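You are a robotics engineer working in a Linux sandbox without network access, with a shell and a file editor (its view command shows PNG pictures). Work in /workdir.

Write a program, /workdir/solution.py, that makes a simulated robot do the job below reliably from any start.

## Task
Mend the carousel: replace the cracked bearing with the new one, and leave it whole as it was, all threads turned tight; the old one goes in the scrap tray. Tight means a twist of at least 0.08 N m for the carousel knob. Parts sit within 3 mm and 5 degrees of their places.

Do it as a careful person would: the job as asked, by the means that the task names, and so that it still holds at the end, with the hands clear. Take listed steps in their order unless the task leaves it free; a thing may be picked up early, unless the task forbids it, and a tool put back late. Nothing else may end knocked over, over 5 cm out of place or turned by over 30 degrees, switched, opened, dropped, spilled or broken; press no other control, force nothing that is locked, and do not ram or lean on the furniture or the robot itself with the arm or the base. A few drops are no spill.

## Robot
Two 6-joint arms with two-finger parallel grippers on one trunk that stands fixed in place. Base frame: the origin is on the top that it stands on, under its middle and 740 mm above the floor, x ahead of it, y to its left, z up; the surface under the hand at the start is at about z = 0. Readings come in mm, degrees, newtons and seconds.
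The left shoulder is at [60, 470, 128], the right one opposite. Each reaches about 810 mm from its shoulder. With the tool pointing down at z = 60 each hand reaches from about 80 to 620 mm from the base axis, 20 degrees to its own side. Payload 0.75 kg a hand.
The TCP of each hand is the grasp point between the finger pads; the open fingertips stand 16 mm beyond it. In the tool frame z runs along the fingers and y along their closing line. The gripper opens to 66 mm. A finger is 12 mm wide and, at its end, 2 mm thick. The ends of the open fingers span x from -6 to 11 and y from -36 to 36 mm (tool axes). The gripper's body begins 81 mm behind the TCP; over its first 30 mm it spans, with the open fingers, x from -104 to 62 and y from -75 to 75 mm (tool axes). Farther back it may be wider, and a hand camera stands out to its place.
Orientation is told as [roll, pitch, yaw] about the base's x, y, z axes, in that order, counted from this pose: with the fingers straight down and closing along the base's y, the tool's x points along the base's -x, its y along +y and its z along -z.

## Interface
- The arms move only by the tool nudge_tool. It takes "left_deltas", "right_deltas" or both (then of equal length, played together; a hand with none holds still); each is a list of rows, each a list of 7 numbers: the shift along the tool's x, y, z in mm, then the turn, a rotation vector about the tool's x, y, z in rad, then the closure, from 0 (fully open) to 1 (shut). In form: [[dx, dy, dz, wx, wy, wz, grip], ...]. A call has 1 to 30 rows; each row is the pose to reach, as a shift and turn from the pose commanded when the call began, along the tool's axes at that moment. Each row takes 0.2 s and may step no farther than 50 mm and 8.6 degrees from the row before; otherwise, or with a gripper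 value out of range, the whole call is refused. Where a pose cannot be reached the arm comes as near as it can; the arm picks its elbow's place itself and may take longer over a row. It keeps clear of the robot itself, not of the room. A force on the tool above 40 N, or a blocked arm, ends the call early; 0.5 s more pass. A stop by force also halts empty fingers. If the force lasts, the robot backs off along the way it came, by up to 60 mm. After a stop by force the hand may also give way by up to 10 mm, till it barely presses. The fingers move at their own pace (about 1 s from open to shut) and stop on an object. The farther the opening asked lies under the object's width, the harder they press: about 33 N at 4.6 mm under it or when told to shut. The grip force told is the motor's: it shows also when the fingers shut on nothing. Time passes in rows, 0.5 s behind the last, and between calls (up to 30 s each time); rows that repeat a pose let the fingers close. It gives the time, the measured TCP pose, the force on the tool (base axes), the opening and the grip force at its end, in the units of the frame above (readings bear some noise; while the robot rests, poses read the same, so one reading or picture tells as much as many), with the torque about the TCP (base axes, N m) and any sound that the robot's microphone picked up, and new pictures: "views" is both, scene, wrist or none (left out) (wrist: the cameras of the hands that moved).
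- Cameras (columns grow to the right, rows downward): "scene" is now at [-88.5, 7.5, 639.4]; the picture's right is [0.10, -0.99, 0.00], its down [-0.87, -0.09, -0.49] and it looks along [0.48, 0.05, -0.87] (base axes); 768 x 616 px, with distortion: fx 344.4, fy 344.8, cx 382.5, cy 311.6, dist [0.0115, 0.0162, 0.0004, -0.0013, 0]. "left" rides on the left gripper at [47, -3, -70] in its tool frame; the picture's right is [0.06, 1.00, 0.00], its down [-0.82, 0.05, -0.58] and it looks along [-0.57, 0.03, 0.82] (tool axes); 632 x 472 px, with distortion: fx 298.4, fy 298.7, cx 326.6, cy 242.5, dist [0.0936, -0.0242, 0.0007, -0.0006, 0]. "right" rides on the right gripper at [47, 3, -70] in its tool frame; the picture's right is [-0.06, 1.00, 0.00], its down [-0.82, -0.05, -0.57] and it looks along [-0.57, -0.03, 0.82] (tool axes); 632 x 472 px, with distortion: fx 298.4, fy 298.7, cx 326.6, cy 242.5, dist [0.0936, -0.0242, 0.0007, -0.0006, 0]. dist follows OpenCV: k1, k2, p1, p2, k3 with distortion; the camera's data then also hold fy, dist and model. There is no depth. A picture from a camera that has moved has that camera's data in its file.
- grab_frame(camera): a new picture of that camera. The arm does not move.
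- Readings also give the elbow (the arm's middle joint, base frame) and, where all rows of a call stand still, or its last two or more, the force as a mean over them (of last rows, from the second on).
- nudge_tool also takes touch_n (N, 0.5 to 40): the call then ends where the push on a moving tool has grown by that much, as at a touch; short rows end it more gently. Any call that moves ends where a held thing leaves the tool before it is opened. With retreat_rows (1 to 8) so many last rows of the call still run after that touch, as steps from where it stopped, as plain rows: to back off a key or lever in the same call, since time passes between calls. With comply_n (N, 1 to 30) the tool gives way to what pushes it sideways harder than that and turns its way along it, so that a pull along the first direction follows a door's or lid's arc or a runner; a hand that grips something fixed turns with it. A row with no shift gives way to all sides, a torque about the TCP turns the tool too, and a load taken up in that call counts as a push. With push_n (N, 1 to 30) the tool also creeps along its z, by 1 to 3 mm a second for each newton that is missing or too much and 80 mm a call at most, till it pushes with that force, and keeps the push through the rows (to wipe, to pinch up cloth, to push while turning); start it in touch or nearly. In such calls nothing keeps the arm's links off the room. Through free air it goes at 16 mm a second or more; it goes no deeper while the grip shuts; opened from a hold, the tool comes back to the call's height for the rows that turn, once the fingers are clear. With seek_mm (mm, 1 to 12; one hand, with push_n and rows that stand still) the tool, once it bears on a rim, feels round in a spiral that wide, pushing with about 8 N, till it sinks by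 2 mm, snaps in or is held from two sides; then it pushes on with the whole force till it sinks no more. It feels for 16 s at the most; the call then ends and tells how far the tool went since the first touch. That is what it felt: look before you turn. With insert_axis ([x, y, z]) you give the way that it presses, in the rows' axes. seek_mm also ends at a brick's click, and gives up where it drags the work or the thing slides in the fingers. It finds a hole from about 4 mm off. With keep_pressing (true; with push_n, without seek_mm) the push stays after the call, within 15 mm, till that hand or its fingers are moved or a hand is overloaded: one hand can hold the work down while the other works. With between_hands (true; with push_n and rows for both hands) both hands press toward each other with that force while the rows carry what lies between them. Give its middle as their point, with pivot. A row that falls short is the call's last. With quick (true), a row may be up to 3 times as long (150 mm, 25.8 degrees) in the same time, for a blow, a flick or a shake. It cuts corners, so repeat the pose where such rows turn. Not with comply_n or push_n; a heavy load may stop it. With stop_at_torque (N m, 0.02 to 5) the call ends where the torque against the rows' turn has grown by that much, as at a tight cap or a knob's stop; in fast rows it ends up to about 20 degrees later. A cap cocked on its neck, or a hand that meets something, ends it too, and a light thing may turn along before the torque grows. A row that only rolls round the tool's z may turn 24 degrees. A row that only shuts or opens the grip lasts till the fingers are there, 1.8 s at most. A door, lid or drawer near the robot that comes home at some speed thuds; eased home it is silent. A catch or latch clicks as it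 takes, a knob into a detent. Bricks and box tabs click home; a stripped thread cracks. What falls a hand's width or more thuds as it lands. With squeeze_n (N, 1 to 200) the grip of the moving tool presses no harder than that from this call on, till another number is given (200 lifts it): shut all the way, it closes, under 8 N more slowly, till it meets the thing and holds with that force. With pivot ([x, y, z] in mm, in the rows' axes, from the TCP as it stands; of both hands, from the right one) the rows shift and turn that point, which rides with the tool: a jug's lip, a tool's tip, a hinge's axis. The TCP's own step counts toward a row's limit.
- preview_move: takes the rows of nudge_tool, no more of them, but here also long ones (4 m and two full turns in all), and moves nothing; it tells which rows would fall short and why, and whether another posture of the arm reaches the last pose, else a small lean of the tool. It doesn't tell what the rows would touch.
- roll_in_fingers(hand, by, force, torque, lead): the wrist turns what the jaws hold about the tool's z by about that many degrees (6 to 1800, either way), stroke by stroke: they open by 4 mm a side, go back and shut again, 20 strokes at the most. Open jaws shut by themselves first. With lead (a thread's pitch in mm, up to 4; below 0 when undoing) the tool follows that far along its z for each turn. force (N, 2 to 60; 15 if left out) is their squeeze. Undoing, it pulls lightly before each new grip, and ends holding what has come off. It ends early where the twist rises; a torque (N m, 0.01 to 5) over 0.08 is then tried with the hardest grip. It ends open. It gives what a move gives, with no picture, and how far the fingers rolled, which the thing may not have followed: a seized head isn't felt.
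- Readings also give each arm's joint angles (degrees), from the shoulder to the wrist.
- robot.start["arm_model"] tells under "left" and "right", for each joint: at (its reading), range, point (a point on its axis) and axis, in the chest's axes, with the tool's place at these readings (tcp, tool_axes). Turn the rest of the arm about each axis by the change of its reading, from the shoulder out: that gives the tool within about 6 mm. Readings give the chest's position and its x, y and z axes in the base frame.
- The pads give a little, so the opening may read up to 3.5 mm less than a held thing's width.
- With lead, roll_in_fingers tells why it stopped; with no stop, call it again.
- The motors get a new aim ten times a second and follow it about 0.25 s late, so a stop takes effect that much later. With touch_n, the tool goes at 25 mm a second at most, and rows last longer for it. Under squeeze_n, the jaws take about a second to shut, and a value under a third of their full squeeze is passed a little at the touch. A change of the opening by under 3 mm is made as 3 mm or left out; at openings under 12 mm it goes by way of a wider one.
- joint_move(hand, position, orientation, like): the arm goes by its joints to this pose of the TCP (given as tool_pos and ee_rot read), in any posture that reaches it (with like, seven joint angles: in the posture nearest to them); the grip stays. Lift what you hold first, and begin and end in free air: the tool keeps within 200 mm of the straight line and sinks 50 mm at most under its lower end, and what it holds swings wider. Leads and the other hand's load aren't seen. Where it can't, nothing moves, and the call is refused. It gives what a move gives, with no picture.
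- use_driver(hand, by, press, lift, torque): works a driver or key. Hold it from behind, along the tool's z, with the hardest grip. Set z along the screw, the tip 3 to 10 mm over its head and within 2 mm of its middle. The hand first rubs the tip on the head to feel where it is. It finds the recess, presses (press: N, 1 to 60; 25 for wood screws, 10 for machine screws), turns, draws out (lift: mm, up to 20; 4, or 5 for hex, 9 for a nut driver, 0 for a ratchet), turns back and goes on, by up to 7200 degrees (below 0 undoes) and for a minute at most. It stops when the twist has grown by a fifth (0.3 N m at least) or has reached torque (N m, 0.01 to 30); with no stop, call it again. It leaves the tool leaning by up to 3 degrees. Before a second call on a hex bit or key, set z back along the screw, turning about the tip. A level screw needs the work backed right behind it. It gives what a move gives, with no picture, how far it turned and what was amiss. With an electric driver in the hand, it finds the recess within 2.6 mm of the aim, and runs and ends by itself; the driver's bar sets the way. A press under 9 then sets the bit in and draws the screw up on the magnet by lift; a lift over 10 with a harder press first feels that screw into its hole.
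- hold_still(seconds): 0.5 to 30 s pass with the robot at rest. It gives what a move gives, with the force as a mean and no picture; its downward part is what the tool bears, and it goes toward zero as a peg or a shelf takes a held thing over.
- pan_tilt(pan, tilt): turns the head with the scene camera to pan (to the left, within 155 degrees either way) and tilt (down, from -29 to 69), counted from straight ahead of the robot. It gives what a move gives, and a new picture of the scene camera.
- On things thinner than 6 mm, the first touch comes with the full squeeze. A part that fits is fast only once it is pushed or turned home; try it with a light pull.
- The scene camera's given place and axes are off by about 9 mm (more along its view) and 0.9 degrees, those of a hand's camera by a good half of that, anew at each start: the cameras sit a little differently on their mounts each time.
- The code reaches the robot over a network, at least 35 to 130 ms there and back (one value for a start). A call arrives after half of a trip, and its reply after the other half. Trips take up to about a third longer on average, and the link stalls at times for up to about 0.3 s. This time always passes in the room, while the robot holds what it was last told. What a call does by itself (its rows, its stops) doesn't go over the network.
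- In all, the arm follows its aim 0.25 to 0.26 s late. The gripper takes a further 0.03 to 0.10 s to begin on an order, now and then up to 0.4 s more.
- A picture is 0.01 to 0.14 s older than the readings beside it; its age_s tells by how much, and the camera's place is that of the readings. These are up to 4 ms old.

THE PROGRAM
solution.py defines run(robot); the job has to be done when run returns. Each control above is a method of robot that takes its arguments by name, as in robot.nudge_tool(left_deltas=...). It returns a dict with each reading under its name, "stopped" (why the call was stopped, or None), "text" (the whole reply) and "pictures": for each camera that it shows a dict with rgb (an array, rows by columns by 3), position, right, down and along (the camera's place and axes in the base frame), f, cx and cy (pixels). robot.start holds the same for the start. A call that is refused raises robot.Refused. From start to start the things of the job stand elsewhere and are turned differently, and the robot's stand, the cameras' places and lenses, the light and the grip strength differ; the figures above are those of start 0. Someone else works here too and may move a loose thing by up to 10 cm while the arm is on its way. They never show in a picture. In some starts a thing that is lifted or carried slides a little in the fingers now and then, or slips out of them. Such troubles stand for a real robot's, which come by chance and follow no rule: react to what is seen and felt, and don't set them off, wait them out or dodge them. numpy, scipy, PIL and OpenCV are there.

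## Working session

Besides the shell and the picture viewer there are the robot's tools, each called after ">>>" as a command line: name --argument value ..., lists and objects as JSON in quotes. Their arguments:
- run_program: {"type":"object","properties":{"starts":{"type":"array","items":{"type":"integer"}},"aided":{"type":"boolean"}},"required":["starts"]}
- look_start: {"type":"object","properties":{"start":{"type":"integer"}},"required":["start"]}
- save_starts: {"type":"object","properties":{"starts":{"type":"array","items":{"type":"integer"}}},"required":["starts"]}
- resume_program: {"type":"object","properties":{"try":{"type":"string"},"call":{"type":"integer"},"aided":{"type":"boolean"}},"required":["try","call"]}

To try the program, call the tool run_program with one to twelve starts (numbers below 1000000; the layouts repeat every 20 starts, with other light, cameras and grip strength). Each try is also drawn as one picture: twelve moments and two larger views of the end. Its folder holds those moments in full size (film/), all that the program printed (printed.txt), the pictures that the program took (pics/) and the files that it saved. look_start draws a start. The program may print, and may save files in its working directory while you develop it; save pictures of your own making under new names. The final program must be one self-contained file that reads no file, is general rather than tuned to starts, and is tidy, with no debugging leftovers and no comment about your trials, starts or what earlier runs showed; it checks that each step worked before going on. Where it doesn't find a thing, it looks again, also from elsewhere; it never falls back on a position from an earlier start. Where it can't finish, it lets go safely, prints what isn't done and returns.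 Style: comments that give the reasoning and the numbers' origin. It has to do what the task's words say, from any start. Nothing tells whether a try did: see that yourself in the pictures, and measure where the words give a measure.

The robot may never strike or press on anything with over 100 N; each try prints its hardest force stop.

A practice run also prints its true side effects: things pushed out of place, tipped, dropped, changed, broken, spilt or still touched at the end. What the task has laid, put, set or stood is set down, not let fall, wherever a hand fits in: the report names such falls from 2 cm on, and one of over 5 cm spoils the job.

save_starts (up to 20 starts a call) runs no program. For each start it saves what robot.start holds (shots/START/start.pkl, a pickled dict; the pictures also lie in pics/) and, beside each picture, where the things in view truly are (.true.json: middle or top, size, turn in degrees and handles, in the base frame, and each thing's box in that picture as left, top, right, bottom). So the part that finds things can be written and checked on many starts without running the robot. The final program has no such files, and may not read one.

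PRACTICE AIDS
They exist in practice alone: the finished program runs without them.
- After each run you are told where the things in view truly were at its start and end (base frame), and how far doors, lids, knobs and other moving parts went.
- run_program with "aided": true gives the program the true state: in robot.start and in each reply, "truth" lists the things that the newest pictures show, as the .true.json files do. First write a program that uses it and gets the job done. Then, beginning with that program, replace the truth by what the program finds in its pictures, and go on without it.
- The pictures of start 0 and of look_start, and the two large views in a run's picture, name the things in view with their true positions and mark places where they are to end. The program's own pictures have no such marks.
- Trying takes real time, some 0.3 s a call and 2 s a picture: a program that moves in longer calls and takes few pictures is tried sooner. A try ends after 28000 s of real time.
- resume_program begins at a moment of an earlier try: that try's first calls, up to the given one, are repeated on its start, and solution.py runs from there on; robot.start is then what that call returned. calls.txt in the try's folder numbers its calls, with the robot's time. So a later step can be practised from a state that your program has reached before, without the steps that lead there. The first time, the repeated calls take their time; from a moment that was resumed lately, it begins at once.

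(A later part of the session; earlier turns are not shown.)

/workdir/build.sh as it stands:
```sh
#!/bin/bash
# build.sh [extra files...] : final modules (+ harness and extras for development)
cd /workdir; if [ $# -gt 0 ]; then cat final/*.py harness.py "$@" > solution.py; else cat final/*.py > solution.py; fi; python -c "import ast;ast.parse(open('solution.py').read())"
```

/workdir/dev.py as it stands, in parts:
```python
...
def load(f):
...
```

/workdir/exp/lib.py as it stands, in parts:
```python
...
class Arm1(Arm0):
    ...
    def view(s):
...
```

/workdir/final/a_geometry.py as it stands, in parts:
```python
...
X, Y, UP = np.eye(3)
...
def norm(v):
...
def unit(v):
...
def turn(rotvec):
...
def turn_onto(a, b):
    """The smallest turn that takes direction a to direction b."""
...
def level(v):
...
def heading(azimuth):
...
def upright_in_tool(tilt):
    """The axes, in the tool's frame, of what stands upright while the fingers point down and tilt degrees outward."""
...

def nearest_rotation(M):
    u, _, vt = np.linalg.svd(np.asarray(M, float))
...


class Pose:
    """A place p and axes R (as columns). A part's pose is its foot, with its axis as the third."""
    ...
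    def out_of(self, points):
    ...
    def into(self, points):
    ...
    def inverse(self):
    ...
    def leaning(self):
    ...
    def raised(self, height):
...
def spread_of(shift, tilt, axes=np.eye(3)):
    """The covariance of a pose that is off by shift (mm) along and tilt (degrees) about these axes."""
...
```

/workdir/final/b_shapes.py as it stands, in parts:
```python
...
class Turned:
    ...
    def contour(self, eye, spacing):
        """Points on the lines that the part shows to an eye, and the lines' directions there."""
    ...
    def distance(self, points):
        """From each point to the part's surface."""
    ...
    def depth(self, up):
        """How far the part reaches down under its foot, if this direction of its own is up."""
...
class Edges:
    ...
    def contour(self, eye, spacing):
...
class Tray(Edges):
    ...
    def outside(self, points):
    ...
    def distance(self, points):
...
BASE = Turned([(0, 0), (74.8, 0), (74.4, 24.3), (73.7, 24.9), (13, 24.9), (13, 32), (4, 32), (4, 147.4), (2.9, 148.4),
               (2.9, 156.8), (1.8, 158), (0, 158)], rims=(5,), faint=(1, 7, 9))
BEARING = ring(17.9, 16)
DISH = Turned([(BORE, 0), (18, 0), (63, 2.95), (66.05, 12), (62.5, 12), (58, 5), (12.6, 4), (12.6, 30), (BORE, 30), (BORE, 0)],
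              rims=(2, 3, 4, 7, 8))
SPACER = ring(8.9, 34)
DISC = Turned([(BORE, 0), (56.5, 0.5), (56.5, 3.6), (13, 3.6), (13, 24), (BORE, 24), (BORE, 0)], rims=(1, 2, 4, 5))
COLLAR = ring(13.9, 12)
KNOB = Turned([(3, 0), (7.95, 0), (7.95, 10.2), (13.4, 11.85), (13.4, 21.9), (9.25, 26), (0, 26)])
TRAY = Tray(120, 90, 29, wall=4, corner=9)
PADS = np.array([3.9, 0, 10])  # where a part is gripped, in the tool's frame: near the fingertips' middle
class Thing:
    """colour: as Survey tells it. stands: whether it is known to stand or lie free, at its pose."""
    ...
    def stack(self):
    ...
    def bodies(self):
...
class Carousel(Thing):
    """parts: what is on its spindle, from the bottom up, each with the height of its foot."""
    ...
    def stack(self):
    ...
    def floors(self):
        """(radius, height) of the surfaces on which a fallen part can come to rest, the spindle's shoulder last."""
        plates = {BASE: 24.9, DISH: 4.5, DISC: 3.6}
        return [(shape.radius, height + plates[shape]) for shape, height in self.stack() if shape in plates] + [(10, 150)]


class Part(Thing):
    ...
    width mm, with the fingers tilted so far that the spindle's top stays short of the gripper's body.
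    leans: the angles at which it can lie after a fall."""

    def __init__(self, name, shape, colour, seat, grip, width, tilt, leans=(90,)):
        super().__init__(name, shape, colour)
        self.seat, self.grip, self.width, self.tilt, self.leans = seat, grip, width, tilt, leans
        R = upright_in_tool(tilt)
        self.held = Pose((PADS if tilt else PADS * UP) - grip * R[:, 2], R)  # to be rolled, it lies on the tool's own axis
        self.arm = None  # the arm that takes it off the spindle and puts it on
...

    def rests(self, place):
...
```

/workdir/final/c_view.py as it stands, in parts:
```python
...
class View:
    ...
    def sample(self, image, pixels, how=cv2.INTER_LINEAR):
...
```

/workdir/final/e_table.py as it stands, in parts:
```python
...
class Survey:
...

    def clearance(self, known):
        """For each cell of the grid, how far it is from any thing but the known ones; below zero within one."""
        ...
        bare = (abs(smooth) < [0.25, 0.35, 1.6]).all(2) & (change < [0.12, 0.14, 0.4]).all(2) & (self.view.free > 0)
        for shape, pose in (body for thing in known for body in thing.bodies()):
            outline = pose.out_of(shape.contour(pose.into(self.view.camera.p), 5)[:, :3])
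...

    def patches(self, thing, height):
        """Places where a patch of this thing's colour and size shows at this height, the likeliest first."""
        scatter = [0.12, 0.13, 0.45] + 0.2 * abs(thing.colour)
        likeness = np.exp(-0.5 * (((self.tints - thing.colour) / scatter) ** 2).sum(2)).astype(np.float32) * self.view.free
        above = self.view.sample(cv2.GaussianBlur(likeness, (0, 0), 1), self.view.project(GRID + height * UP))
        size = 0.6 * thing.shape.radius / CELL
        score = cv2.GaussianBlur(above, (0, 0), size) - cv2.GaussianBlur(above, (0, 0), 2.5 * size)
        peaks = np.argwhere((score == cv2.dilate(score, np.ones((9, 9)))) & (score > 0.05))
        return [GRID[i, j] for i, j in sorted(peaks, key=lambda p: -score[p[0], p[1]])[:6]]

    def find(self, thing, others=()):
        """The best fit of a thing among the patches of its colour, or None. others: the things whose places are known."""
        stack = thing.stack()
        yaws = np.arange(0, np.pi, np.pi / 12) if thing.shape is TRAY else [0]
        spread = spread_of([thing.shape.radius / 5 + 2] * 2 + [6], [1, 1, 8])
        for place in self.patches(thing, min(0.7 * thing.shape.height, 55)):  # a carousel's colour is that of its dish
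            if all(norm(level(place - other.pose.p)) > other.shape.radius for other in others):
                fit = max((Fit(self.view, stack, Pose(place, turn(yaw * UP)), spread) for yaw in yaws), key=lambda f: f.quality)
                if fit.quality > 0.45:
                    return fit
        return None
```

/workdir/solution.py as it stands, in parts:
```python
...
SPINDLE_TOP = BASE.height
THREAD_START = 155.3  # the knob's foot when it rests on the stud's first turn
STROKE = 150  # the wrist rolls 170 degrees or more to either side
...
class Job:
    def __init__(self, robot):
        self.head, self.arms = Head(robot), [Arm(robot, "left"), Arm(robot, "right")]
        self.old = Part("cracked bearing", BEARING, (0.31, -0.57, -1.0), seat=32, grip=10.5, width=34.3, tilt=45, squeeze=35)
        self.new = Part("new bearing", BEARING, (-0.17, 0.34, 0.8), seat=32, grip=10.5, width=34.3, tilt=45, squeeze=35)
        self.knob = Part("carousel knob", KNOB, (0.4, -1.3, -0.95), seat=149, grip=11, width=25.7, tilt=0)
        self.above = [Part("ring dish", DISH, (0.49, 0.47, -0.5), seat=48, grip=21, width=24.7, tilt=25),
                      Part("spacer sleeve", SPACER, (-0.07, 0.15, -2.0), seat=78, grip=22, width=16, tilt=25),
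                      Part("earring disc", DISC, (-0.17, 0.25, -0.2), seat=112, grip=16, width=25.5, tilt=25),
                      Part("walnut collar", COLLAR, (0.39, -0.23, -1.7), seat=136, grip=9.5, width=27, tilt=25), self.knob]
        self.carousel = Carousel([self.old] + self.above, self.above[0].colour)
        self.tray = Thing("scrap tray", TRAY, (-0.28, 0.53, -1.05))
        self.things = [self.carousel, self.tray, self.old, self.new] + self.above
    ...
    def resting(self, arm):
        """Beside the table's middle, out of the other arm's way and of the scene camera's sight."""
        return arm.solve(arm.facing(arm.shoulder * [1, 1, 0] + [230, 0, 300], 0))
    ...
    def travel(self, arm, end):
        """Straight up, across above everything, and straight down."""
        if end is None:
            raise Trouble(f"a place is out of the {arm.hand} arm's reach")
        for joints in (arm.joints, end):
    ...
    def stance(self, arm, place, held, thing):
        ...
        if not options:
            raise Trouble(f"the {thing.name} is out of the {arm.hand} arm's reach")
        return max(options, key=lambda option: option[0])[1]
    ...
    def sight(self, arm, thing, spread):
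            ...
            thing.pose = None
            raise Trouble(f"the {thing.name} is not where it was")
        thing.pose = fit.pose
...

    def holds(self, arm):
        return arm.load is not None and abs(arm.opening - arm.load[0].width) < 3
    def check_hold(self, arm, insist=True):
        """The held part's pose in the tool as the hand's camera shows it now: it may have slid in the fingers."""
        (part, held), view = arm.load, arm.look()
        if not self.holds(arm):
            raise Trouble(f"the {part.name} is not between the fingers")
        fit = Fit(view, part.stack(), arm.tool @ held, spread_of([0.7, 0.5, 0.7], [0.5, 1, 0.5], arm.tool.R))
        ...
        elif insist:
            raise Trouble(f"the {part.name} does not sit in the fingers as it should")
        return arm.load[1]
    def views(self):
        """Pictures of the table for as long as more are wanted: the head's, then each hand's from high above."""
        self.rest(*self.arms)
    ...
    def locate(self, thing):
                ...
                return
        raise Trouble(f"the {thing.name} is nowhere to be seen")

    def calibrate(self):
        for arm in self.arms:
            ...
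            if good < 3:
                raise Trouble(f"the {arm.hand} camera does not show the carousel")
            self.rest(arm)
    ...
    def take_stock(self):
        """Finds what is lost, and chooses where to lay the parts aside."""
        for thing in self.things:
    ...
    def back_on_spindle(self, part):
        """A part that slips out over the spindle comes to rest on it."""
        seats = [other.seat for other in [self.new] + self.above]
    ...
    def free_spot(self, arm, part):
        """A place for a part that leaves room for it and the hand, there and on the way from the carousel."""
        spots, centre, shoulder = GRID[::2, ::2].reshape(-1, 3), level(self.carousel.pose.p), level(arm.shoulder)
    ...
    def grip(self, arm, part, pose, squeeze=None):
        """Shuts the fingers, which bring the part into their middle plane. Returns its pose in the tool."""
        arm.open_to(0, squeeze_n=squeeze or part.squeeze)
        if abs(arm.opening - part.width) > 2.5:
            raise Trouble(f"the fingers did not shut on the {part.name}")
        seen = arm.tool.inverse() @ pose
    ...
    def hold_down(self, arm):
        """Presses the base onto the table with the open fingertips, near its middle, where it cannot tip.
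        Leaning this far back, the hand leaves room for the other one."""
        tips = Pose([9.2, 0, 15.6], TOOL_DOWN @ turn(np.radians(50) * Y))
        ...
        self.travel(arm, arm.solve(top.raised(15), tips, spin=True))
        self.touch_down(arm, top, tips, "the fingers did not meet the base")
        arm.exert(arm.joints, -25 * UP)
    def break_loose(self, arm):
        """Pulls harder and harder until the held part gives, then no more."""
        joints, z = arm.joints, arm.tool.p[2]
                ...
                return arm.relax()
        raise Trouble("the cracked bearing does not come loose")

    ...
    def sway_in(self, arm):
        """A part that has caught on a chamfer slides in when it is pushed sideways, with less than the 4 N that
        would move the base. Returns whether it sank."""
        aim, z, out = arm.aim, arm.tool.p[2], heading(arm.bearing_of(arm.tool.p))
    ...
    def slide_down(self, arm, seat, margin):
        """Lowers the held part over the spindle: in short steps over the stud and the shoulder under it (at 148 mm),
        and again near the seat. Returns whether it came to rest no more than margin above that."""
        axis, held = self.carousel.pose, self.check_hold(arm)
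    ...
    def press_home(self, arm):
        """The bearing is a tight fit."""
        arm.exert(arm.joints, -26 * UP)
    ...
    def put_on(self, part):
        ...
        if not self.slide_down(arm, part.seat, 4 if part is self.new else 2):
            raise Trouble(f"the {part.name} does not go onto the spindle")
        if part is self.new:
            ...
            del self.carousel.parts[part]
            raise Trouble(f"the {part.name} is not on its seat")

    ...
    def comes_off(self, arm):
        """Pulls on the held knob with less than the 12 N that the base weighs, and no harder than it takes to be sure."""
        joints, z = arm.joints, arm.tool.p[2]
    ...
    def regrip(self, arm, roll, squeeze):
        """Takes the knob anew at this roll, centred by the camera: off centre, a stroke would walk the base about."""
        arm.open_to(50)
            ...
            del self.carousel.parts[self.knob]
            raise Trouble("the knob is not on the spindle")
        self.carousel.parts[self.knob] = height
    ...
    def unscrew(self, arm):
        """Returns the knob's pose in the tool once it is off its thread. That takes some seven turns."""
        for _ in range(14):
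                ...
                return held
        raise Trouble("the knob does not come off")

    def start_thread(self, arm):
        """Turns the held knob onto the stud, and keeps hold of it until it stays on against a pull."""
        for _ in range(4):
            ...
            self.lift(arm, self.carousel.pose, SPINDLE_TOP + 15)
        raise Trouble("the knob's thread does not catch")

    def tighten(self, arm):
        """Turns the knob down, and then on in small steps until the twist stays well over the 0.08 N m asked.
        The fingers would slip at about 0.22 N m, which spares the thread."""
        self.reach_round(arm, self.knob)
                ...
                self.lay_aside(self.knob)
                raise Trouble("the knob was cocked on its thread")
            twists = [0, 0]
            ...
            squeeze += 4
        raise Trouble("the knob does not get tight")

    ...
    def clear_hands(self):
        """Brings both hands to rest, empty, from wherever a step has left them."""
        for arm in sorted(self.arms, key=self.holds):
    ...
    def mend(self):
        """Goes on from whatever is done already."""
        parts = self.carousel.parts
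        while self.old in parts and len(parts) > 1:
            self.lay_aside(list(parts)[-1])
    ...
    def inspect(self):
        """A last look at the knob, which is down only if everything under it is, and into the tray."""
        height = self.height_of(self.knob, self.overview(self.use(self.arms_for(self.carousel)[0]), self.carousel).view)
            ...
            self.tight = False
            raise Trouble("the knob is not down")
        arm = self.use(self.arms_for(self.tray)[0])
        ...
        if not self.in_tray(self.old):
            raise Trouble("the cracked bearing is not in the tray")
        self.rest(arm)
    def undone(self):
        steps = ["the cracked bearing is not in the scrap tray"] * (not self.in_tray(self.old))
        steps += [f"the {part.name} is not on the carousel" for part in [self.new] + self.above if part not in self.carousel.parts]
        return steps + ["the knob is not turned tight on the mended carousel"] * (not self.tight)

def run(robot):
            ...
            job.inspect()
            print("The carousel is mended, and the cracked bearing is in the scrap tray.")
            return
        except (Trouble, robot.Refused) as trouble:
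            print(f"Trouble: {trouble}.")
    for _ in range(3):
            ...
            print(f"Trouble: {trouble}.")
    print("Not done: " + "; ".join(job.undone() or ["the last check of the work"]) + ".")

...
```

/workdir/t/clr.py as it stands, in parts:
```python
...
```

View /workdir/v/a.png

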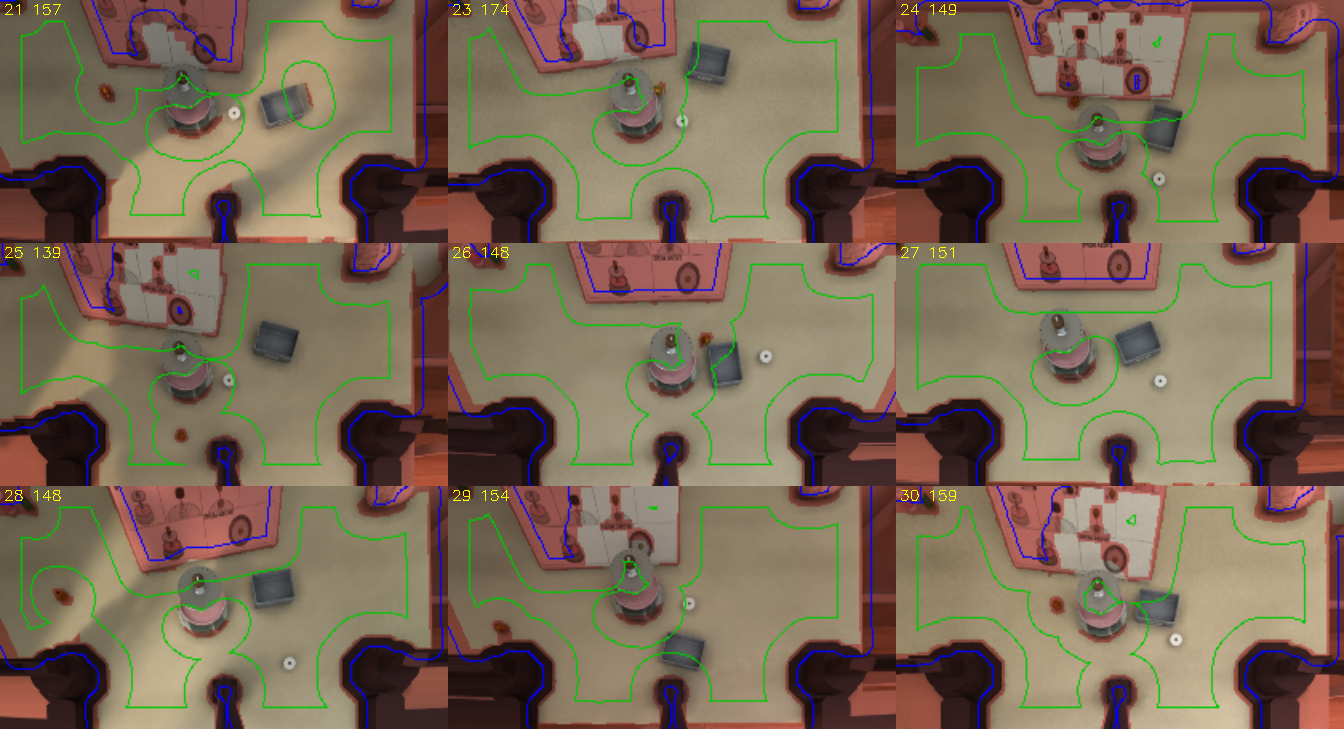

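```bash
cd /workdir && python - <<'E'
p='final/e_table.py'; s=open(p).read()
a=s.index('        for shape, pose in (body for'); b=s.index('    def patches(')
s=s[:a]+'''        bare = cv2.morphologyEx(self.on_grid(bare), cv2.MORPH_OPEN, np.ones((7, 7)))
        labels = cv2.connectedComponents(bare)[1]
        table = np.uint8(labels == np.bincount(labels[bare > 0], minlength=1).argmax())  # not the leaflet's blank panels
        for shape, pose in (body for thing in known for body in thing.bodies()):
            outline = pose.out_of(shape.contour(pose.into(self.view.camera.p), 5)[:, :3])
            table |= self.on_grid(self.view.covered_by(np.vstack([outline, level(outline)]), 13))
        return CELL * (cv2.distanceTransform(table, cv2.DIST_L2, 5) - cv2.distanceTransform(1 - table, cv2.DIST_L2, 5))

    def on_grid(self, mask):
        return np.pad(self.view.sample(np.uint8(mask), self.pixels, cv2.INTER_NEAREST)[1:-1, 1:-1], 1)

'''+s[b:]
open(p,'w').write(s)
E
./py t/clr.py 027_start2{1,3,4,5,6,7,8,9} 027_start30
```

```text
(no output)
```

View /workdir/v/a.png

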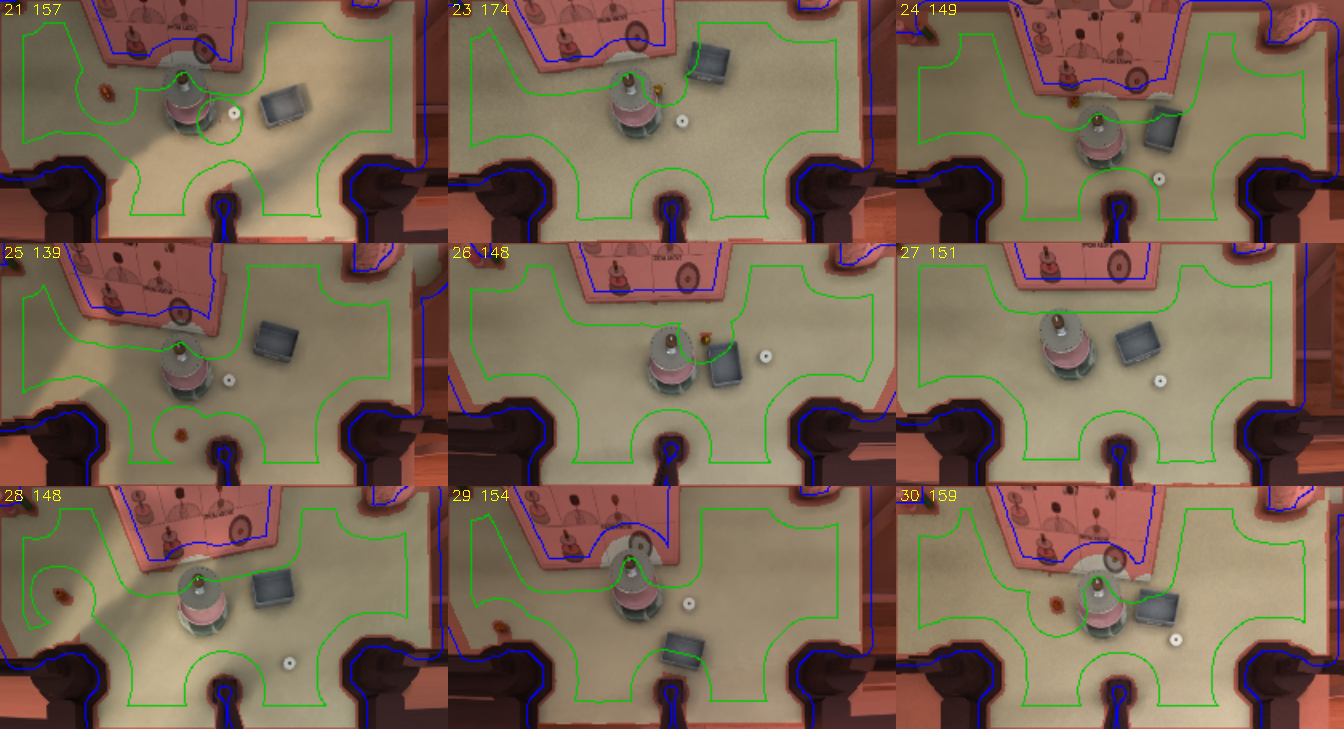

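```bash
cd /workdir && python - <<'E'
p='final/b_shapes.py'; s=open(p).read()
s=s.replace('''        """(radius, height) of the surfaces on which a fallen part can come to rest, the spindle's shoulder last."""
        plates = {BASE: 24.9, DISH: 4.5, DISC: 3.6}
        return [(shape.radius, height + plates[shape]) for shape, height in self.stack() if shape in plates] + [(10, 150)]
''','''        """(radius, height) of the surfaces on which a fallen part can come to rest."""
        plates = {BASE: 24.9, DISH: 4.5, DISC: 3.6}
        return [(shape.radius, height + plates[shape]) for shape, height in self.stack() if shape in plates]
''')
open(p,'w').write(s)

p='final/e_table.py'; s=open(p).read()
s=s.replace('''        labels = cv2.connectedComponents(bare)[1]
        table = np.uint8(labels == np.bincount(labels[bare > 0], minlength=1).argmax())  # not the leaflet's blank panels
''','''        labels = cv2.connectedComponents(bare)[1]
        sizes = np.bincount(labels.ravel(), bare.ravel())
        table = np.uint8(sizes[labels] > 0.3 * sizes.max())  # smaller areas are the blank panels of the leaflet
''').replace("def clearance(self, known):","def clearance(self, known=()):")
s=s[:s.index('    def patches(')]+'''    def patches(self, thing, height):
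        """Places where a patch of this thing's colour and size shows at this height, each with a score, the best first."""
        scatter = [0.12, 0.13, 0.45] + 0.2 * abs(thing.colour)
        likeness = np.exp(-0.5 * (((self.tints - thing.colour) / scatter) ** 2).sum(2)).astype(np.float32) * self.view.free
        above = self.view.sample(cv2.GaussianBlur(likeness, (0, 0), 1), self.view.project(GRID + height * UP))
        size = 0.6 * thing.shape.radius / CELL
        score = cv2.GaussianBlur(above, (0, 0), size) - cv2.GaussianBlur(above, (0, 0), 2.5 * size)
        peaks = (score == cv2.dilate(score, np.ones((9, 9)))) & (score > 0.03)
        return sorted(zip(score[peaks], GRID[peaks]), key=lambda peak: -peak[0])

    def find(self, thing):
        """The fit of the carousel or the tray at a patch of its colour or else near its last place; or None."""
        yaws = np.arange(0, np.pi, np.pi / 12) if thing.shape is TRAY else [0]
        patches = self.patches(thing, min(0.7 * thing.shape.height, 55))  # a carousel's colour is that of its dish
        guesses = [(place, 17) for _, place in patches[:6]] + ([(level(thing.pose.p), 45)] if thing.pose else [])
        for place, doubt in guesses:
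            spread = spread_of([doubt, doubt, 6], [1, 1, 8])
            fits = [best_fit(self.view, thing.stack(), Pose(place, turn(yaw * UP)), spread, good=0.45) for yaw in yaws]
            fit = max(fits, key=lambda fit: fit.score)
            if fit.quality > 0.45:
                return fit
        return None

    def places(self, part, carousel, known):
        """The likeliest places for a part: on the table, in or on a thing that stands there, or on the carousel."""
        clearance, rise, found = self.clearance(), 0.6 * part.shape.height, []
        for score, place in self.patches(part, rise):
            within = [thing for thing in known if norm(level(place - thing.pose.p)) < thing.shape.radius]
            # A patch deep in something unknown is a drawing in the leaflet.
            in_the_open = read_map(clearance, place[None])[0] > -part.shape.radius - 25
            if all(thing.shape in (TRAY, DISH, DISC) for thing in within) and (within or in_the_open):
                found.append((score, place + (4 if within else 0) * UP))
        for radius, height in carousel.floors():
            found += [(score / 3, place + height * UP) for score, place in self.patches(part, height + rise)
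                      if part.shape.radius < norm(level(place - carousel.pose.p)) < radius]
        return [place for _, place in sorted(found, key=lambda patch: -patch[0])[:4]]
'''
open(p,'w').write(s)
E
cat > final/f_job.py <<'E'


# ---------------------------------------------------------------- the job

SPINDLE_TOP = BASE.height
THREAD_START = 155.3  # the knob's foot when it rests on the stud's first turn
STROKE = 150  # the wrist rolls 175 degrees to either side
TRAVEL_HEIGHT = 215.0  # of the TCP: fingertips and load then pass over the whole carousel, which is 175 high
TILTS = (-35, 50)  # of the fingers at the table: beyond, the gripper's body or the camera would touch it first
SLACK = 20  # by so much the fingers open round a part on the table; wider, they would need more room


class Job:
    def __init__(self, robot):
        self.head, self.arms = Head(robot), [Arm(robot, "left"), Arm(robot, "right")]
        self.old = Part("cracked bearing", BEARING, (0.31, -0.57, -1.0), seat=32, grip=10.5, width=34.3, tilt=45)
        self.new = Part("new bearing", BEARING, (-0.17, 0.34, 0.8), seat=32, grip=10.5, width=34.3, tilt=45)
        self.knob = Part("carousel knob", KNOB, (0.4, -1.3, -0.95), seat=149, grip=11, width=25.7, tilt=0, leans=(63, 90, 180))
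        self.above = [Part("ring dish", DISH, (0.49, 0.47, -0.5), seat=48, grip=21, width=24.7, tilt=25, leans=()),
                      Part("spacer sleeve", SPACER, (-0.07, 0.15, -2.0), seat=78, grip=22, width=16, tilt=25),
                      Part("earring disc", DISC, (-0.17, 0.25, -0.2), seat=112, grip=16, width=25.5, tilt=25, leans=()),
                      Part("walnut collar", COLLAR, (0.39, -0.23, -1.7), seat=136, grip=9.5, width=27, tilt=25), self.knob]
        self.carousel = Carousel([self.old] + self.above, self.above[0].colour)
        self.tray = Thing("scrap tray", TRAY, (-0.28, 0.53, -1.05))
        self.parts = [self.old, self.new] + self.above
        self.holder, self.clearance, self.spots = None, None, {}
        self.calibrated = self.pressed = self.tight = False

    def standing(self, but=None):
        return [thing for thing in [self.carousel, self.tray] + self.parts if thing.stands and thing is not but]

    def bodies(self, but):
        return [body for thing in self.standing(but) for body in thing.bodies()]

    def in_tray(self, part):
        return part.stands and self.tray.stands and TRAY.outside(self.tray.pose.into(part.pose.p)) < -TRAY.wall

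    # Getting about.

    def resting(self, arm):
        """Beside the table's middle, out of the other arm's way and of the scene camera's sight."""
        return arm.solve(arm.facing(level(arm.shoulder) + [230, 0, 300], 0))

    def rest(self, *arms):
        for arm in arms:
            if norm(arm.tool.p - arm.forward(self.resting(arm)).p) > 30:
                self.travel(arm, self.resting(arm))

    def use(self, arm):
        self.rest(*(other for other in self.arms if other is not arm))
        return arm

    def travel(self, arm, end):
        """Straight up, across above everything, and straight down."""
        if end is None:
            raise Trouble(f"a place is out of the {arm.hand} arm's reach")
        for joints in (arm.joints, end):
            pose = arm.forward(joints)
            if pose.p[2] < TRAVEL_HEIGHT - 10:
                arm.go(arm.inverse(arm.drawn_in(pose + (TRAVEL_HEIGHT - pose.p[2]) * UP), joints))
        arm.go(end)

    def roomiest(self, options, opening, but):
        """options: (arm, tool pose, cost). Of those within reach, finds the one that costs least and leaves the hand
        most room, there and on its way in. Returns its arm, its joints and that room in mm, up to 12."""
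        hand, ranked = np.vstack([BODY] + fingers(opening + 4)), []
        for arm, tool, cost in options:
            way_in = [tool.raised(-back) + up * UP for back, up in ((0, 0), (15, 0), (30, 0), (45, 0), (45, 40), (45, 80))]
            points = np.vstack([pose.out_of(hand) for pose in way_in])
            # What is neither known nor bare table is taken to rise from its edge as the leaflet does, by 2 in 1.
            room = np.clip((points[:, 2] + 2 * read_map(self.clearance, points)) / 2.2, 0, 12)
            for shape, pose in self.bodies(but):
                near = np.linalg.norm(points - pose.p, axis=1) < np.hypot(shape.radius, shape.height) + 12
                room[near] = np.minimum(room[near], shape.distance(pose.into(points[near])))
            ranked.append((cost + norm(12 - room), arm, tool, room.min()))
        for _, arm, tool, room in sorted(ranked, key=lambda option: option[0]):
            if (joints := arm.solve(tool)) is not None:
                return arm, joints, room
        return None, None, 0

    def stance(self, arm, place, held, opening, but, side=None):
        """Joints that hold a part upright at this place, from this side if the hand has room there; and that room."""
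        bearing = arm.bearing_of(place)
        best = 0 if side is None else np.clip(np.degrees(side - bearing), -60, 60)
        return self.roomiest([(arm, Pose(place, turn((bearing + np.radians(aside)) * UP)) @ held.inverse(), 0.1 * abs(aside - best))
                              for aside in (best, 0, -20, 20, -40, 40, -60, 60)], opening, but)[1:]

    def over_spindle(self, arm, held):
        self.travel(arm, arm.solve(self.carousel.pose.raised(SPINDLE_TOP + 15), held, spin=True))

    # Looking.

    def fit(self, arm, view, thing, spread):
        """Finds a thing anew near its last place, in a picture of the hand's camera."""
        guess = thing.pose if thing.pose.leaning() > 4 else Pose(thing.pose.p, turn_onto(thing.pose.axis, UP) @ thing.pose.R)
        in_hand = [(arm.load[0].shape, arm.tool @ arm.load[1])] if arm.load else []
        fit = Fit(view, thing.stack(), guess, spread, self.bodies(but=thing) + in_hand)
        if fit.quality > 0.5:
            thing.pose, thing.stands = fit.pose, True
        return fit

    def sight(self, arm, thing, spread):
        fit = self.fit(arm, arm.look(), thing, spread)
        if fit.pose is not thing.pose:
            thing.stands = False
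            raise Trouble(f"the {thing.name} is not where it was")
        return fit

    def hover(self, arm, thing):
        """Goes to where the hand's camera sees a thing from above everything."""
        place, out = level(thing.pose.p) + TRAVEL_HEIGHT * UP, heading(arm.bearing_of(thing.pose.p))
        options = (arm.solve(arm.facing(place - back * out, tilt)) for back, tilt in ((70, 10), (100, 20), (130, 28), (30, 0)))
        self.travel(arm, next((joints for joints in options if joints is not None), None))

    def overview(self, arm, thing):
        self.hover(arm, thing)
        return self.sight(arm, thing, spread_of([8, 8, 1.5], [0.5, 0.5, 6]))

    def height_of_top(self, view):
        """The height of the topmost part's foot, if the picture shows it on the spindle near where it should be."""
        (*under, (shape, height)), axis = self.carousel.stack(), self.carousel.pose
        axis = Fit(view, under, axis, spread_of(1.5, 0.5), [(shape, axis.raised(height))]).pose
        others = [(other, axis.raised(foot)) for other, foot in under]
        fit = Fit(view, [(shape, 0)], axis.raised(height), spread_of([0.7, 0.7, 3], 0.5), others)
        seen = axis.into(fit.pose.p)[2]
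        return seen if fit.quality > 0.5 and abs(seen - height) < 6 else None

    def holds(self, arm):
        return arm.load is not None and abs(arm.opening - arm.load[0].width) < 3

    def check_hold(self, arm, insist=True):
        """The held part's pose in the tool as the hand's camera shows it now: it may have slid in the fingers."""
        (part, held), view = arm.load, arm.look()
        if not self.holds(arm):
            raise Trouble(f"the {part.name} is not between the fingers")
        fit = Fit(view, part.stack(), arm.tool @ held, spread_of([0.7, 0.5, 0.7], [0.5, 1, 0.5], arm.tool.R))
        slid = best_fit(view, part.stack(), arm.tool @ held, spread_of([4, 0.5, 4], [1, 5, 1], arm.tool.R), good=0.6)
        if slid.quality > fit.quality + 0.1:
            fit = slid
        if fit.quality > 0.4:
            arm.load = part, arm.tool.inverse() @ fit.pose
        elif insist:
            raise Trouble(f"the {part.name} does not sit in the fingers as it should")
        return arm.load[1]

    def recognise(self, arm, part, place):
        """Looks whether a part is at this place, and how it rests there."""
        view, others, spread = arm.look(), self.bodies(but=part), spread_of([6, 6, 2], [3, 3, 8])
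        fit = max((Fit(view, part.stack(), rest, spread, others) for rest in part.rests(place)), key=lambda fit: fit.score)
        fit = best_fit(view, part.stack(), fit.pose, spread, others, good=0.55)
        part.pose, part.stands = fit.pose, fit.quality > 0.55
        return part.stands

    # Finding things.

    def views(self):
        """Pictures of the table for as long as more are wanted: the head's, then each hand's from high above."""
        for pan, tilt in ((0, 62), (30, 55), (-30, 55)):
            self.rest(*self.arms)
            yield self.head.look(pan, tilt)
        for arm in self.arms:
            for swing in np.radians([30, 65, 100]) * -np.sign(arm.shoulder[1]):
                self.travel(self.use(arm), arm.solve(arm.facing(level(arm.shoulder) + 280 * heading(swing) + 320 * UP, 0)))
                yield arm.look()

    def locate(self, thing):
        for view in self.views():
            if (fit := Survey(view).find(thing)) is not None:
                thing.pose, thing.stands = Pose(level(fit.pose.p), fit.pose.R), True
                return
        raise Trouble(f"the {thing.name} is nowhere to be seen")

    def look_for(self, part):
        """From afar a small part is just a patch of colour, so a hand goes and looks at the likely ones."""
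        tried = []
        for view in self.views():
            for place in Survey(view).places(part, self.carousel, self.standing()):
                if all(norm(place - other) > 15 for other in tried):
                    tried.append(place)
                    looks = [(arm, arm.facing(place, tilt).raised(-back), 0.2 * (back + tilt) + 0.02 * norm(place - arm.shoulder))
                             for arm in self.arms for tilt in (0, 15, 30, 45) for back in (75, 110, 150, 200)]
                    arm, joints, room = self.roomiest(looks, FULL_OPENING, part)
                    if room > 5:
                        self.travel(self.use(arm), joints)
                        if self.recognise(arm, part, place):
                            return
        raise Trouble(f"the {part.name} is nowhere to be seen")

    def back_on_spindle(self, part):
        """A part that slips out over the spindle comes to rest on it."""
        parts = self.carousel.parts
        if [other.seat for other in self.parts[1:]].index(part.seat) == len(parts):
            self.hover(self.use(part.arm), self.carousel)
            view = part.arm.look()
            parts[part] = THREAD_START - 2 if part is self.knob else part.seat
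            if self.fit(part.arm, view, self.carousel, spread_of([8, 8, 1.5], 0.5)).quality <= 0.5 or not self.height_of_top(view):
                del parts[part]
        return part in parts

    def calibrate(self):
        for arm in self.arms:
            if not arm.find_fingertips():
                print(f"The {arm.hand} camera does not show the fingertips well.")
        self.locate(self.carousel)
        self.rest(*self.arms)
        calibration, view = Calibration(self.arms + [self.head], self.carousel.pose), self.head.look()
        self.carousel.pose = calibration.add(self.head, view, Fit(view, self.carousel.stack(), self.carousel.pose, spread_of(20, 2)))
        for arm in self.arms:
            spread, good = spread_of(20, 3), 0
            for back, z, tilt, roll in ((110, 270, 20, 0), (90, 195, 45, 0), (100, 230, 30, 35), (100, 230, 30, -35),
                                        (0, 225, 0, -100), (0, 225, 0, 100)):
                place = self.carousel.pose.p + z * UP - back * heading(arm.bearing_of(self.carousel.pose.p))
                tool = arm.drawn_in(arm.facing(place, tilt, roll))
                if norm(tool.p - place) < 60 and (joints := arm.solve(tool)) is not None:
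                    arm.go(joints)
                    view = arm.look()
                    fit = best_fit(view, self.carousel.stack(), self.carousel.pose, spread)
                    if fit.quality > 0.6:
                        self.carousel.pose, spread, good = calibration.add(arm, view, fit), spread_of(6, 1.5), good + 1
            if good < 3:
                raise Trouble(f"the {arm.hand} camera does not show the carousel")
            self.rest(arm)
        self.calibrated = True

    def share_out(self):
        """The arm that is nearer to the tray sees to the bearings while the other holds the base down.
        The upper parts go to the arm that is nearer to the carousel; in doubt, to that other one."""
        def away(arm, thing):
            return norm(level(thing.pose.p - arm.shoulder))

        self.old.arm, self.holder = sorted(self.arms, key=lambda arm: away(arm, self.tray))
        self.new.arm = self.old.arm
        for part in self.above:
            part.arm = min(self.arms, key=lambda arm: away(arm, self.carousel) - 30 * (arm is self.holder))

    def map_table(self):
        self.rest(*self.arms)
        self.clearance = Survey(self.head.look()).clearance(self.standing())

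    def take_stock(self):
        """Finds what is lost, and chooses where to lay the parts aside."""
        lost = [part for part in self.parts if not (part.stands or part in self.carousel.parts or self.back_on_spindle(part))]
        for thing in (self.carousel, self.tray):
            if not thing.stands:
                self.locate(thing)
        if self.holder is None:
            self.share_out()
        self.map_table()
        for part in lost:
            self.look_for(part)
            self.map_table()
        self.spots = {}
        for part in sorted(self.above, key=lambda part: -part.shape.radius):
            if part in self.carousel.parts and self.old in self.carousel.parts:
                self.spots[part] = self.free_spot(part.arm, part, part.tilt)

    def free_spot(self, arm, part, tilt):
        """A place for a part that leaves room for it and the hand, there and on the way from the carousel."""
        def in_reach(arm, tilt, farthest=np.inf):
            """The wrist, 200 mm behind the TCP, has to stay between 105 and 500 mm from the shoulder."""
            reach, out = np.linalg.norm(level(spots - arm.shoulder), axis=1), 200 * np.sin(np.radians(tilt))
            return np.minimum(reach - max(105 + out, 210), min(500 + out, farthest) - reach)

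        def from_place(place, shift=0):
            return np.linalg.norm(level(spots + shift - place), axis=1)

        spots, centre, shoulder = GRID[::2, ::2].reshape(-1, 3), level(self.carousel.pose.p), level(arm.shoulder)
        outward, bearing = unit(spots - shoulder), np.arctan2(*(spots - shoulder).T[1::-1])
        margins = [np.full(len(spots), 25.0), in_reach(arm, tilt), spots[:, 0] + 30, read_map(self.clearance, spots) - 70,
                   from_place(0 * X, 50 * outward) - 140,  # the hand overhangs toward the head's post
                   from_place(centre - 150 * heading(self.holder.bearing_of(centre))) - 45]  # the holding hand's camera hangs low
        for t in np.linspace(0.9, 0.3, 7):
            r, a = t * from_place(shoulder) + (1 - t) * norm(centre - shoulder), t * bearing + (1 - t) * arm.bearing_of(centre)
            passed = shoulder + r[:, None] * np.c_[np.cos(a), np.sin(a), 0 * a]
            margins.append(np.where(np.linalg.norm(passed - centre, axis=1) > 180, read_map(self.clearance, passed) - 45, 25))
        margins += [from_place(centre, -back * outward) - 150 for back in (0, 65, 130)]  # the hand lies toward the shoulder
        for thing, place in [(thing, thing.pose.p) for thing in self.standing()] + list(self.spots.items()):
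            margins.append(from_place(place) - thing.shape.radius - max(part.shape.radius, 25) - 25)
        for_its_arm = np.minimum(in_reach(part.arm, part.tilt, 500) - 25, 0)
        return spots[np.argmax(np.min(margins, 0) + 0.3 * for_its_arm - 0.02 * from_place(centre))]

    # Taking and putting.

    def reach_round(self, arm, thing, height, stance, held, opening):
        """Brings the open fingers round the part whose foot is so high on this thing. Returns the part's pose."""
        if stance is None:
            raise Trouble(f"the {thing.name} is out of the {arm.hand} arm's reach")
        arm.open_to(opening)
        self.overview(arm, thing)
        spread = spread_of([4, 4, 1.5], [0.5, 0.5, 4])
        for back, move in ((45, lambda joints: self.travel(arm, joints)), (15, arm.go)):
            move(arm.inverse(thing.pose.raised(height), stance, held + back * UP, spin=True))
            spread = self.sight(arm, thing, spread).spread + spread_of(1, 0.4)
        arm.settle(arm.inverse(thing.pose.raised(height), stance, held, spin=True), held, within=0.8)
        return thing.pose.raised(height)

    def reach_spindle(self, part):
        height = self.carousel.parts[part]
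        stance, _ = self.stance(part.arm, self.carousel.pose.raised(height).p, part.held, FULL_OPENING, self.carousel)
        return self.reach_round(part.arm, self.carousel, height, stance, part.held, FULL_OPENING)

    def grip(self, arm, part, pose, squeeze=33):
        """Shuts the fingers, which bring the part into their middle plane. Returns its pose in the tool."""
        arm.open_to(0, squeeze_n=squeeze)
        if abs(arm.opening - part.width) > 2.5:
            raise Trouble(f"the fingers did not shut on the {part.name}")
        seen = arm.tool.inverse() @ pose
        return Pose(seen.p * [1, 0, 1], turn_onto(seen.axis, unit(seen.axis * [1, 0, 1])) @ seen.R)

    def let_go(self, arm, opening=FULL_OPENING):
        arm.relax()
        arm.load = None
        arm.open_to(opening)
        arm.go(arm.inverse(arm.tool.raised(-45), arm.joints))

    def lift_off_spindle(self, arm):
        arm.go(arm.inverse(self.carousel.pose.raised(SPINDLE_TOP + 15), arm.aim, arm.load[1], spin=True), step=12, free=False)

    def pick_up(self, arm, part, stance, held):
        pose = self.reach_round(arm, part, 0, stance, held, part.width + SLACK)
        arm.load = part, self.grip(arm, part, pose)
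        part.stands, part.side = False, None
        arm.go(arm.inverse(arm.tool + 20 * UP, arm.aim), step=12, free=False)
        self.check_hold(arm)

    def pull_off(self, part):
        arm, pose = part.arm, self.reach_spindle(part)
        held = self.unscrew(arm) if part is self.knob else self.grip(arm, part, pose)
        if part is self.old:
            self.break_loose(arm)
        arm.load = part, held
        del self.carousel.parts[part]
        self.lift_off_spindle(arm)
        self.check_hold(arm)

    def touch_down(self, arm, ground, held, complaint):
        arm.settle(arm.inverse(ground.raised(8), arm.aim, held, spin=True), held, within=2)
        if arm.lower(ground, held, np.arange(4, -14, -2)) is None:
            raise Trouble(complaint)

    def hold_down(self, arm):
        """Presses the base onto the table with the open fingertips, near its middle, where it cannot tip.
        Leaning this far back, the hand leaves room for the other one."""
        tips = Pose([9.2, 0, 15.6], upright_in_tool(50))
        arm.open_to(FULL_OPENING)
        self.overview(arm, self.carousel)
        top = self.carousel.pose.raised(25) + -35 * heading(arm.bearing_of(self.carousel.pose.p))
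        self.travel(arm, arm.solve(top.raised(15), tips, spin=True))
        self.touch_down(arm, top, tips, "the fingers did not meet the base")
        arm.exert(arm.joints, -25 * UP)

    def break_loose(self, arm):
        """Pulls harder and harder until the held part gives, then no more."""
        joints, z = arm.joints, arm.tool.p[2]
        for force in range(4, 35, 2):
            arm.exert(joints, force * UP)
            if arm.tool.p[2] - z > 5:
                return arm.relax()
        raise Trouble("the cracked bearing does not come loose")

    def set_down(self, arm, place=None, tilts=TILTS, slack=SLACK):
        """Sets the held part down, as nearly upright as these tilts of the fingers allow; without a place, on a free spot."""
        def sole():
            R = upright_in_tool(np.clip(tilt_for(arm.load[1]), *tilts))
            return Pose(arm.load[1].p - part.shape.depth(R[:, 2] @ arm.load[1].R) * R[:, 2], R)

        part = arm.load[0]
        ground = Pose(self.free_spot(arm, part, tilt_for(sole())) if place is None else place)
        stance, _ = self.stance(arm, ground.p, sole(), part.width + slack, part)
        if stance is None:
            raise Trouble(f"the place for the {part.name} is out of the {arm.hand} arm's reach")
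        self.travel(arm, arm.inverse(ground.raised(35), stance, sole(), spin=True))
        self.check_hold(arm, insist=False)
        self.touch_down(arm, ground, sole(), f"the {part.name} did not meet the ground")
        middle = (arm.tool @ arm.load[1]).raised(part.shape.height / 2).p
        part.side = np.arctan2(-arm.tool.R[0, 1], arm.tool.R[1, 1])
        self.let_go(arm, part.width + slack)
        arm.open_to(FULL_OPENING)
        if not self.recognise(arm, part, level(middle) + ground.p * UP):
            raise Trouble(f"the {part.name} is not where it was set down")

    def lay_aside(self, part):
        self.use(part.arm)
        self.pull_off(part)
        self.set_down(part.arm, self.spots.pop(part, None))

    def scrap(self, arm):
        """Lays the old bearing on the tray's floor, with the fingers nearly upright so that the hand clears the rim."""
        self.overview(arm, self.tray)
        self.set_down(arm, level(self.tray.pose.p) + TRAY.wall * UP, tilts=(0, 25), slack=9)
        if not self.in_tray(self.old):
            raise Trouble("the cracked bearing is not in the tray")

    def fetch(self, part):
        """Takes a part in whatever way it lies, and sets it on a free spot, righted as far as the hand can tilt."""
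        pose, options = part.pose, []
        waist = pose.raised(part.waist if pose.leaning() > 30 else part.grip).p
        for arm in self.arms:
            # The jaws close across the part's axis.
            across = np.arctan2(pose.axis[1], pose.axis[0]) + np.array([0, np.pi])
            for bearing in across if 30 < pose.leaning() < 150 else arm.bearing_of(waist) + np.radians(np.arange(-90, 91, 22.5)):
                for tilt in (-35, -20, 0, 25, 45):
                    R = turn(bearing * UP) @ upright_in_tool(tilt).T
                    tool = Pose(waist - R @ PADS, R)
                    needed = tilt_for(tool.inverse() @ pose)
                    cost = 0.4 * abs(needed - np.clip(needed, *TILTS)) + 3 * norm(heading(bearing) - heading(arm.bearing_of(waist)))
                    options.append((arm, tool, cost + 5 * (arm is not part.arm)))
        arm, stance, _ = self.roomiest(options, part.width + SLACK, part)
        if stance is None:
            raise Trouble(f"the {part.name} is out of reach")
        self.pick_up(self.use(arm), part, stance, arm.forward(stance).inverse() @ pose)
        self.set_down(arm)

    def make_handy(self, part):
        """Returns the joints with which a part's arm takes it; if it has fallen over or stands awkwardly, moves it first.
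        Taken from the side that it was set down from, it goes back on the spindle turned as it was."""
        for _ in range(4):
            stance, room = self.stance(part.arm, part.pose.p, part.held, part.width + SLACK, part, part.side)
            if part.pose.leaning() < 12 and room > 3.5:
                return stance
            self.fetch(part)
        raise Trouble(f"the {part.name} cannot be stood up")

    # The spindle.

    def sway_in(self, arm):
        """A part that has caught on a chamfer slides in when it is pushed sideways, with less than the 4 N that
        would move the base. Returns whether it sank."""
        aim, joints, z, out = arm.aim, arm.joints, arm.tool.p[2], heading(arm.bearing_of(arm.tool.p))
        side = np.cross(UP, out)
        for push in [strength * (way - 3 * UP) for strength in (1.4, 2.6) for way in (side, -side, -out, out)]:
            arm.exert(joints, push)
            if arm.tool.p[2] < z - 1.8:
                break
        arm.go(aim, step=8, free=False)
        return arm.tool.p[2] < z - 1.5

    def aims(self):
        """The spindle's axis as it was seen, twice; then a millimetre to each side, in case it was seen amiss."""
        return [self.carousel.pose + shift for shift in (0 * X, 0 * X, X, -X, Y, -Y)]

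    def slide_down(self, arm, axis, seat, margin):
        """Lowers the held part over the spindle: in short steps over the stud and the shoulder under it (at 148 mm),
        and again near the seat. Returns whether it came to rest on the axis, no more than margin above the seat."""
        held = self.check_hold(arm)
        arm.settle(arm.inverse(axis.raised(SPINDLE_TOP + 4), arm.aim, held, spin=True), held, within=0.8)
        heights = np.r_[np.arange(SPINDLE_TOP, 140, -2.5), np.arange(138, seat, -7)]
        heights = iter(np.r_[heights[heights > seat + 3], seat + np.arange(2, -13, -2)])
        while (foot := arm.lower(axis, held, heights)) is not None:
            if foot < seat + margin or not self.sway_in(arm) or norm(axis.into((arm.tool @ held).p)[:2]) > 6:
                return foot < seat + margin
        return False

    def slide_on(self, arm, part):
        for axis in self.aims():
            if self.slide_down(arm, axis, part.seat, 4 if part is self.new else 2):
                return
            self.lift_off_spindle(arm)
        raise Trouble(f"the {part.name} does not go onto the spindle")

    def press_home(self, arm):
        """The bearing is a tight fit."""
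        arm.exert(arm.joints, -26 * UP)
        self.pressed = True

    def put_on(self, part):
        stance = self.make_handy(part)
        arm = self.use(part.arm)
        # The spindle is looked at first, from where the hand will be: a held dish or disc would hide it.
        self.overview(arm, self.carousel)
        self.over_spindle(arm, part.held)
        self.sight(arm, self.carousel, spread_of([1.5, 1.5, 1], 0.4))
        self.pick_up(arm, part, stance, part.held)
        self.over_spindle(arm, arm.load[1])
        if part is self.knob:
            return self.start_thread(arm)
        self.slide_on(arm, part)
        if part is self.new:
            self.press_home(arm)
        self.let_go(arm)
        if not self.shows_on_spindle(part, part.seat):
            raise Trouble(f"the {part.name} is not on its seat")

    # The knob's thread.

    def comes_off(self, arm):
        """Pulls on the held knob with less than the 12 N that the base weighs, and no harder than it takes to be sure."""
        joints, z = arm.joints, arm.tool.p[2]
        for force in (3.5, 6, 8.5):
            arm.exert(joints, force * UP)
            rise = arm.tool.p[2] - z
            if not 0.5 < rise < 3.5:
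                break
        if 0.5 < rise < 3.5:
            arm.exert(joints, -2 * UP)
        arm.relax()
        return rise >= 3.5

    def regrip(self, arm, roll, squeeze):
        """Takes the knob anew at this roll, centred by the camera: off centre, a stroke would walk the base about."""
        arm.open_to(50)
        arm.roll_to(roll)
        if not self.shows_on_spindle(self.knob, self.carousel.parts[self.knob]):
            raise Trouble("the knob is not on the spindle")
        pose = self.carousel.pose.raised(self.carousel.parts[self.knob])
        arm.settle(arm.inverse(pose, arm.aim, self.knob.held, spin=True), self.knob.held, within=0.7)
        held = self.grip(arm, self.knob, pose, squeeze)
        arm.relax()
        return held

    def unscrew(self, arm):
        """Returns the knob's pose in the tool once it is off its thread. That takes some seven turns."""
        for _ in range(14):
            held = self.regrip(arm, STROKE, 30)
            arm.roll_to(-STROKE)
            if self.comes_off(arm):
                return held
        raise Trouble("the knob does not come off")

    def start_thread(self, arm):
        """Turns the held knob onto the stud, and keeps hold of it until it stays on against a pull."""
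        for axis in self.aims():
            arm.roll_to(-STROKE)
            self.slide_down(arm, axis, THREAD_START, 2.5)  # if it rests a little high, the turn may still bring it in
            if arm.roll_to(STROKE, pace=11, stop_at_torque=0.1):  # binding so soon, it is cocked
                arm.roll_to(-STROKE)
            arm.relax()
            if not self.comes_off(arm):
                self.carousel.parts[self.knob] = THREAD_START - 1
                return self.let_go(arm)
            self.lift_off_spindle(arm)
        raise Trouble("the knob's thread does not catch")

    def tighten(self, arm):
        """Turns the knob down, and then on in small steps until the twist stays well over the 0.08 N m asked.
        The fingers would slip at about 0.22 N m, which spares the thread."""
        self.reach_spindle(self.knob)
        friction, squeeze = [], 22
        for _ in range(14):
            self.regrip(arm, -STROKE, squeeze)
            if not arm.roll_to(STROKE, pace=11, stop_at_torque=0.1):
                friction.append(arm.twist)
                continue
            if self.carousel.parts[self.knob] > self.knob.seat + 2.5:  # a stroke takes it down by 0.8 mm
                self.lay_aside(self.knob)
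                raise Trouble("the knob was cocked on its thread")
            twists = [0, 0]
            for _ in range(11):
                arm.roll_to(arm.roll + 1.5)
                twists.append(arm.twist - np.median(friction or 0.06))
                if min(twists[-3:]) > 0.125:
                    self.tight = True
                    return self.let_go(arm)
            squeeze += 4
        raise Trouble("the knob does not get tight")

    # The whole.

    def clear_hands(self):
        """Brings both hands to rest, empty, from wherever a step has left them."""
        for arm in sorted(self.arms, key=self.holds):
            if arm.aim is not None:
                if self.holds(arm):
                    self.put_back(arm)
                elif arm.tool.p[2] < TRAVEL_HEIGHT - 10:
                    self.let_go(arm, arm.opening + 12)
                self.rest(arm)
            arm.load = None
            arm.anchor(self.resting(arm))
            arm.open_to(FULL_OPENING)

    def put_back(self, arm):
        foot = self.carousel.pose.into((arm.tool @ arm.load[1]).p)
        arm.relax()
        if norm(foot[:2]) < 10 and foot[2] < SPINDLE_TOP + 10:
            self.lift_off_spindle(arm)
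        self.set_down(arm)

    def mend(self):
        """Goes on from whatever is done already."""
        parts = self.carousel.parts
        while self.old in parts and len(parts) > 1:
            self.lay_aside(list(parts)[-1])
        if self.old in parts:
            self.hold_down(self.use(self.holder))
            self.pull_off(self.old)
            self.let_go(self.holder)
            self.scrap(self.use(self.old.arm))
        elif not self.in_tray(self.old):
            stance = self.make_handy(self.old)
            self.pick_up(self.use(self.old.arm), self.old, stance, self.old.held)
            self.scrap(self.old.arm)
        if self.new in parts and not self.pressed:
            self.grip(self.use(self.new.arm), self.new, self.reach_spindle(self.new))
            self.press_home(self.new.arm)
            self.let_go(self.new.arm)
        for part in self.parts[1 + len(parts):]:
            self.put_on(part)
        if not self.tight:
            self.tighten(self.use(self.knob.arm))

    def inspect(self):
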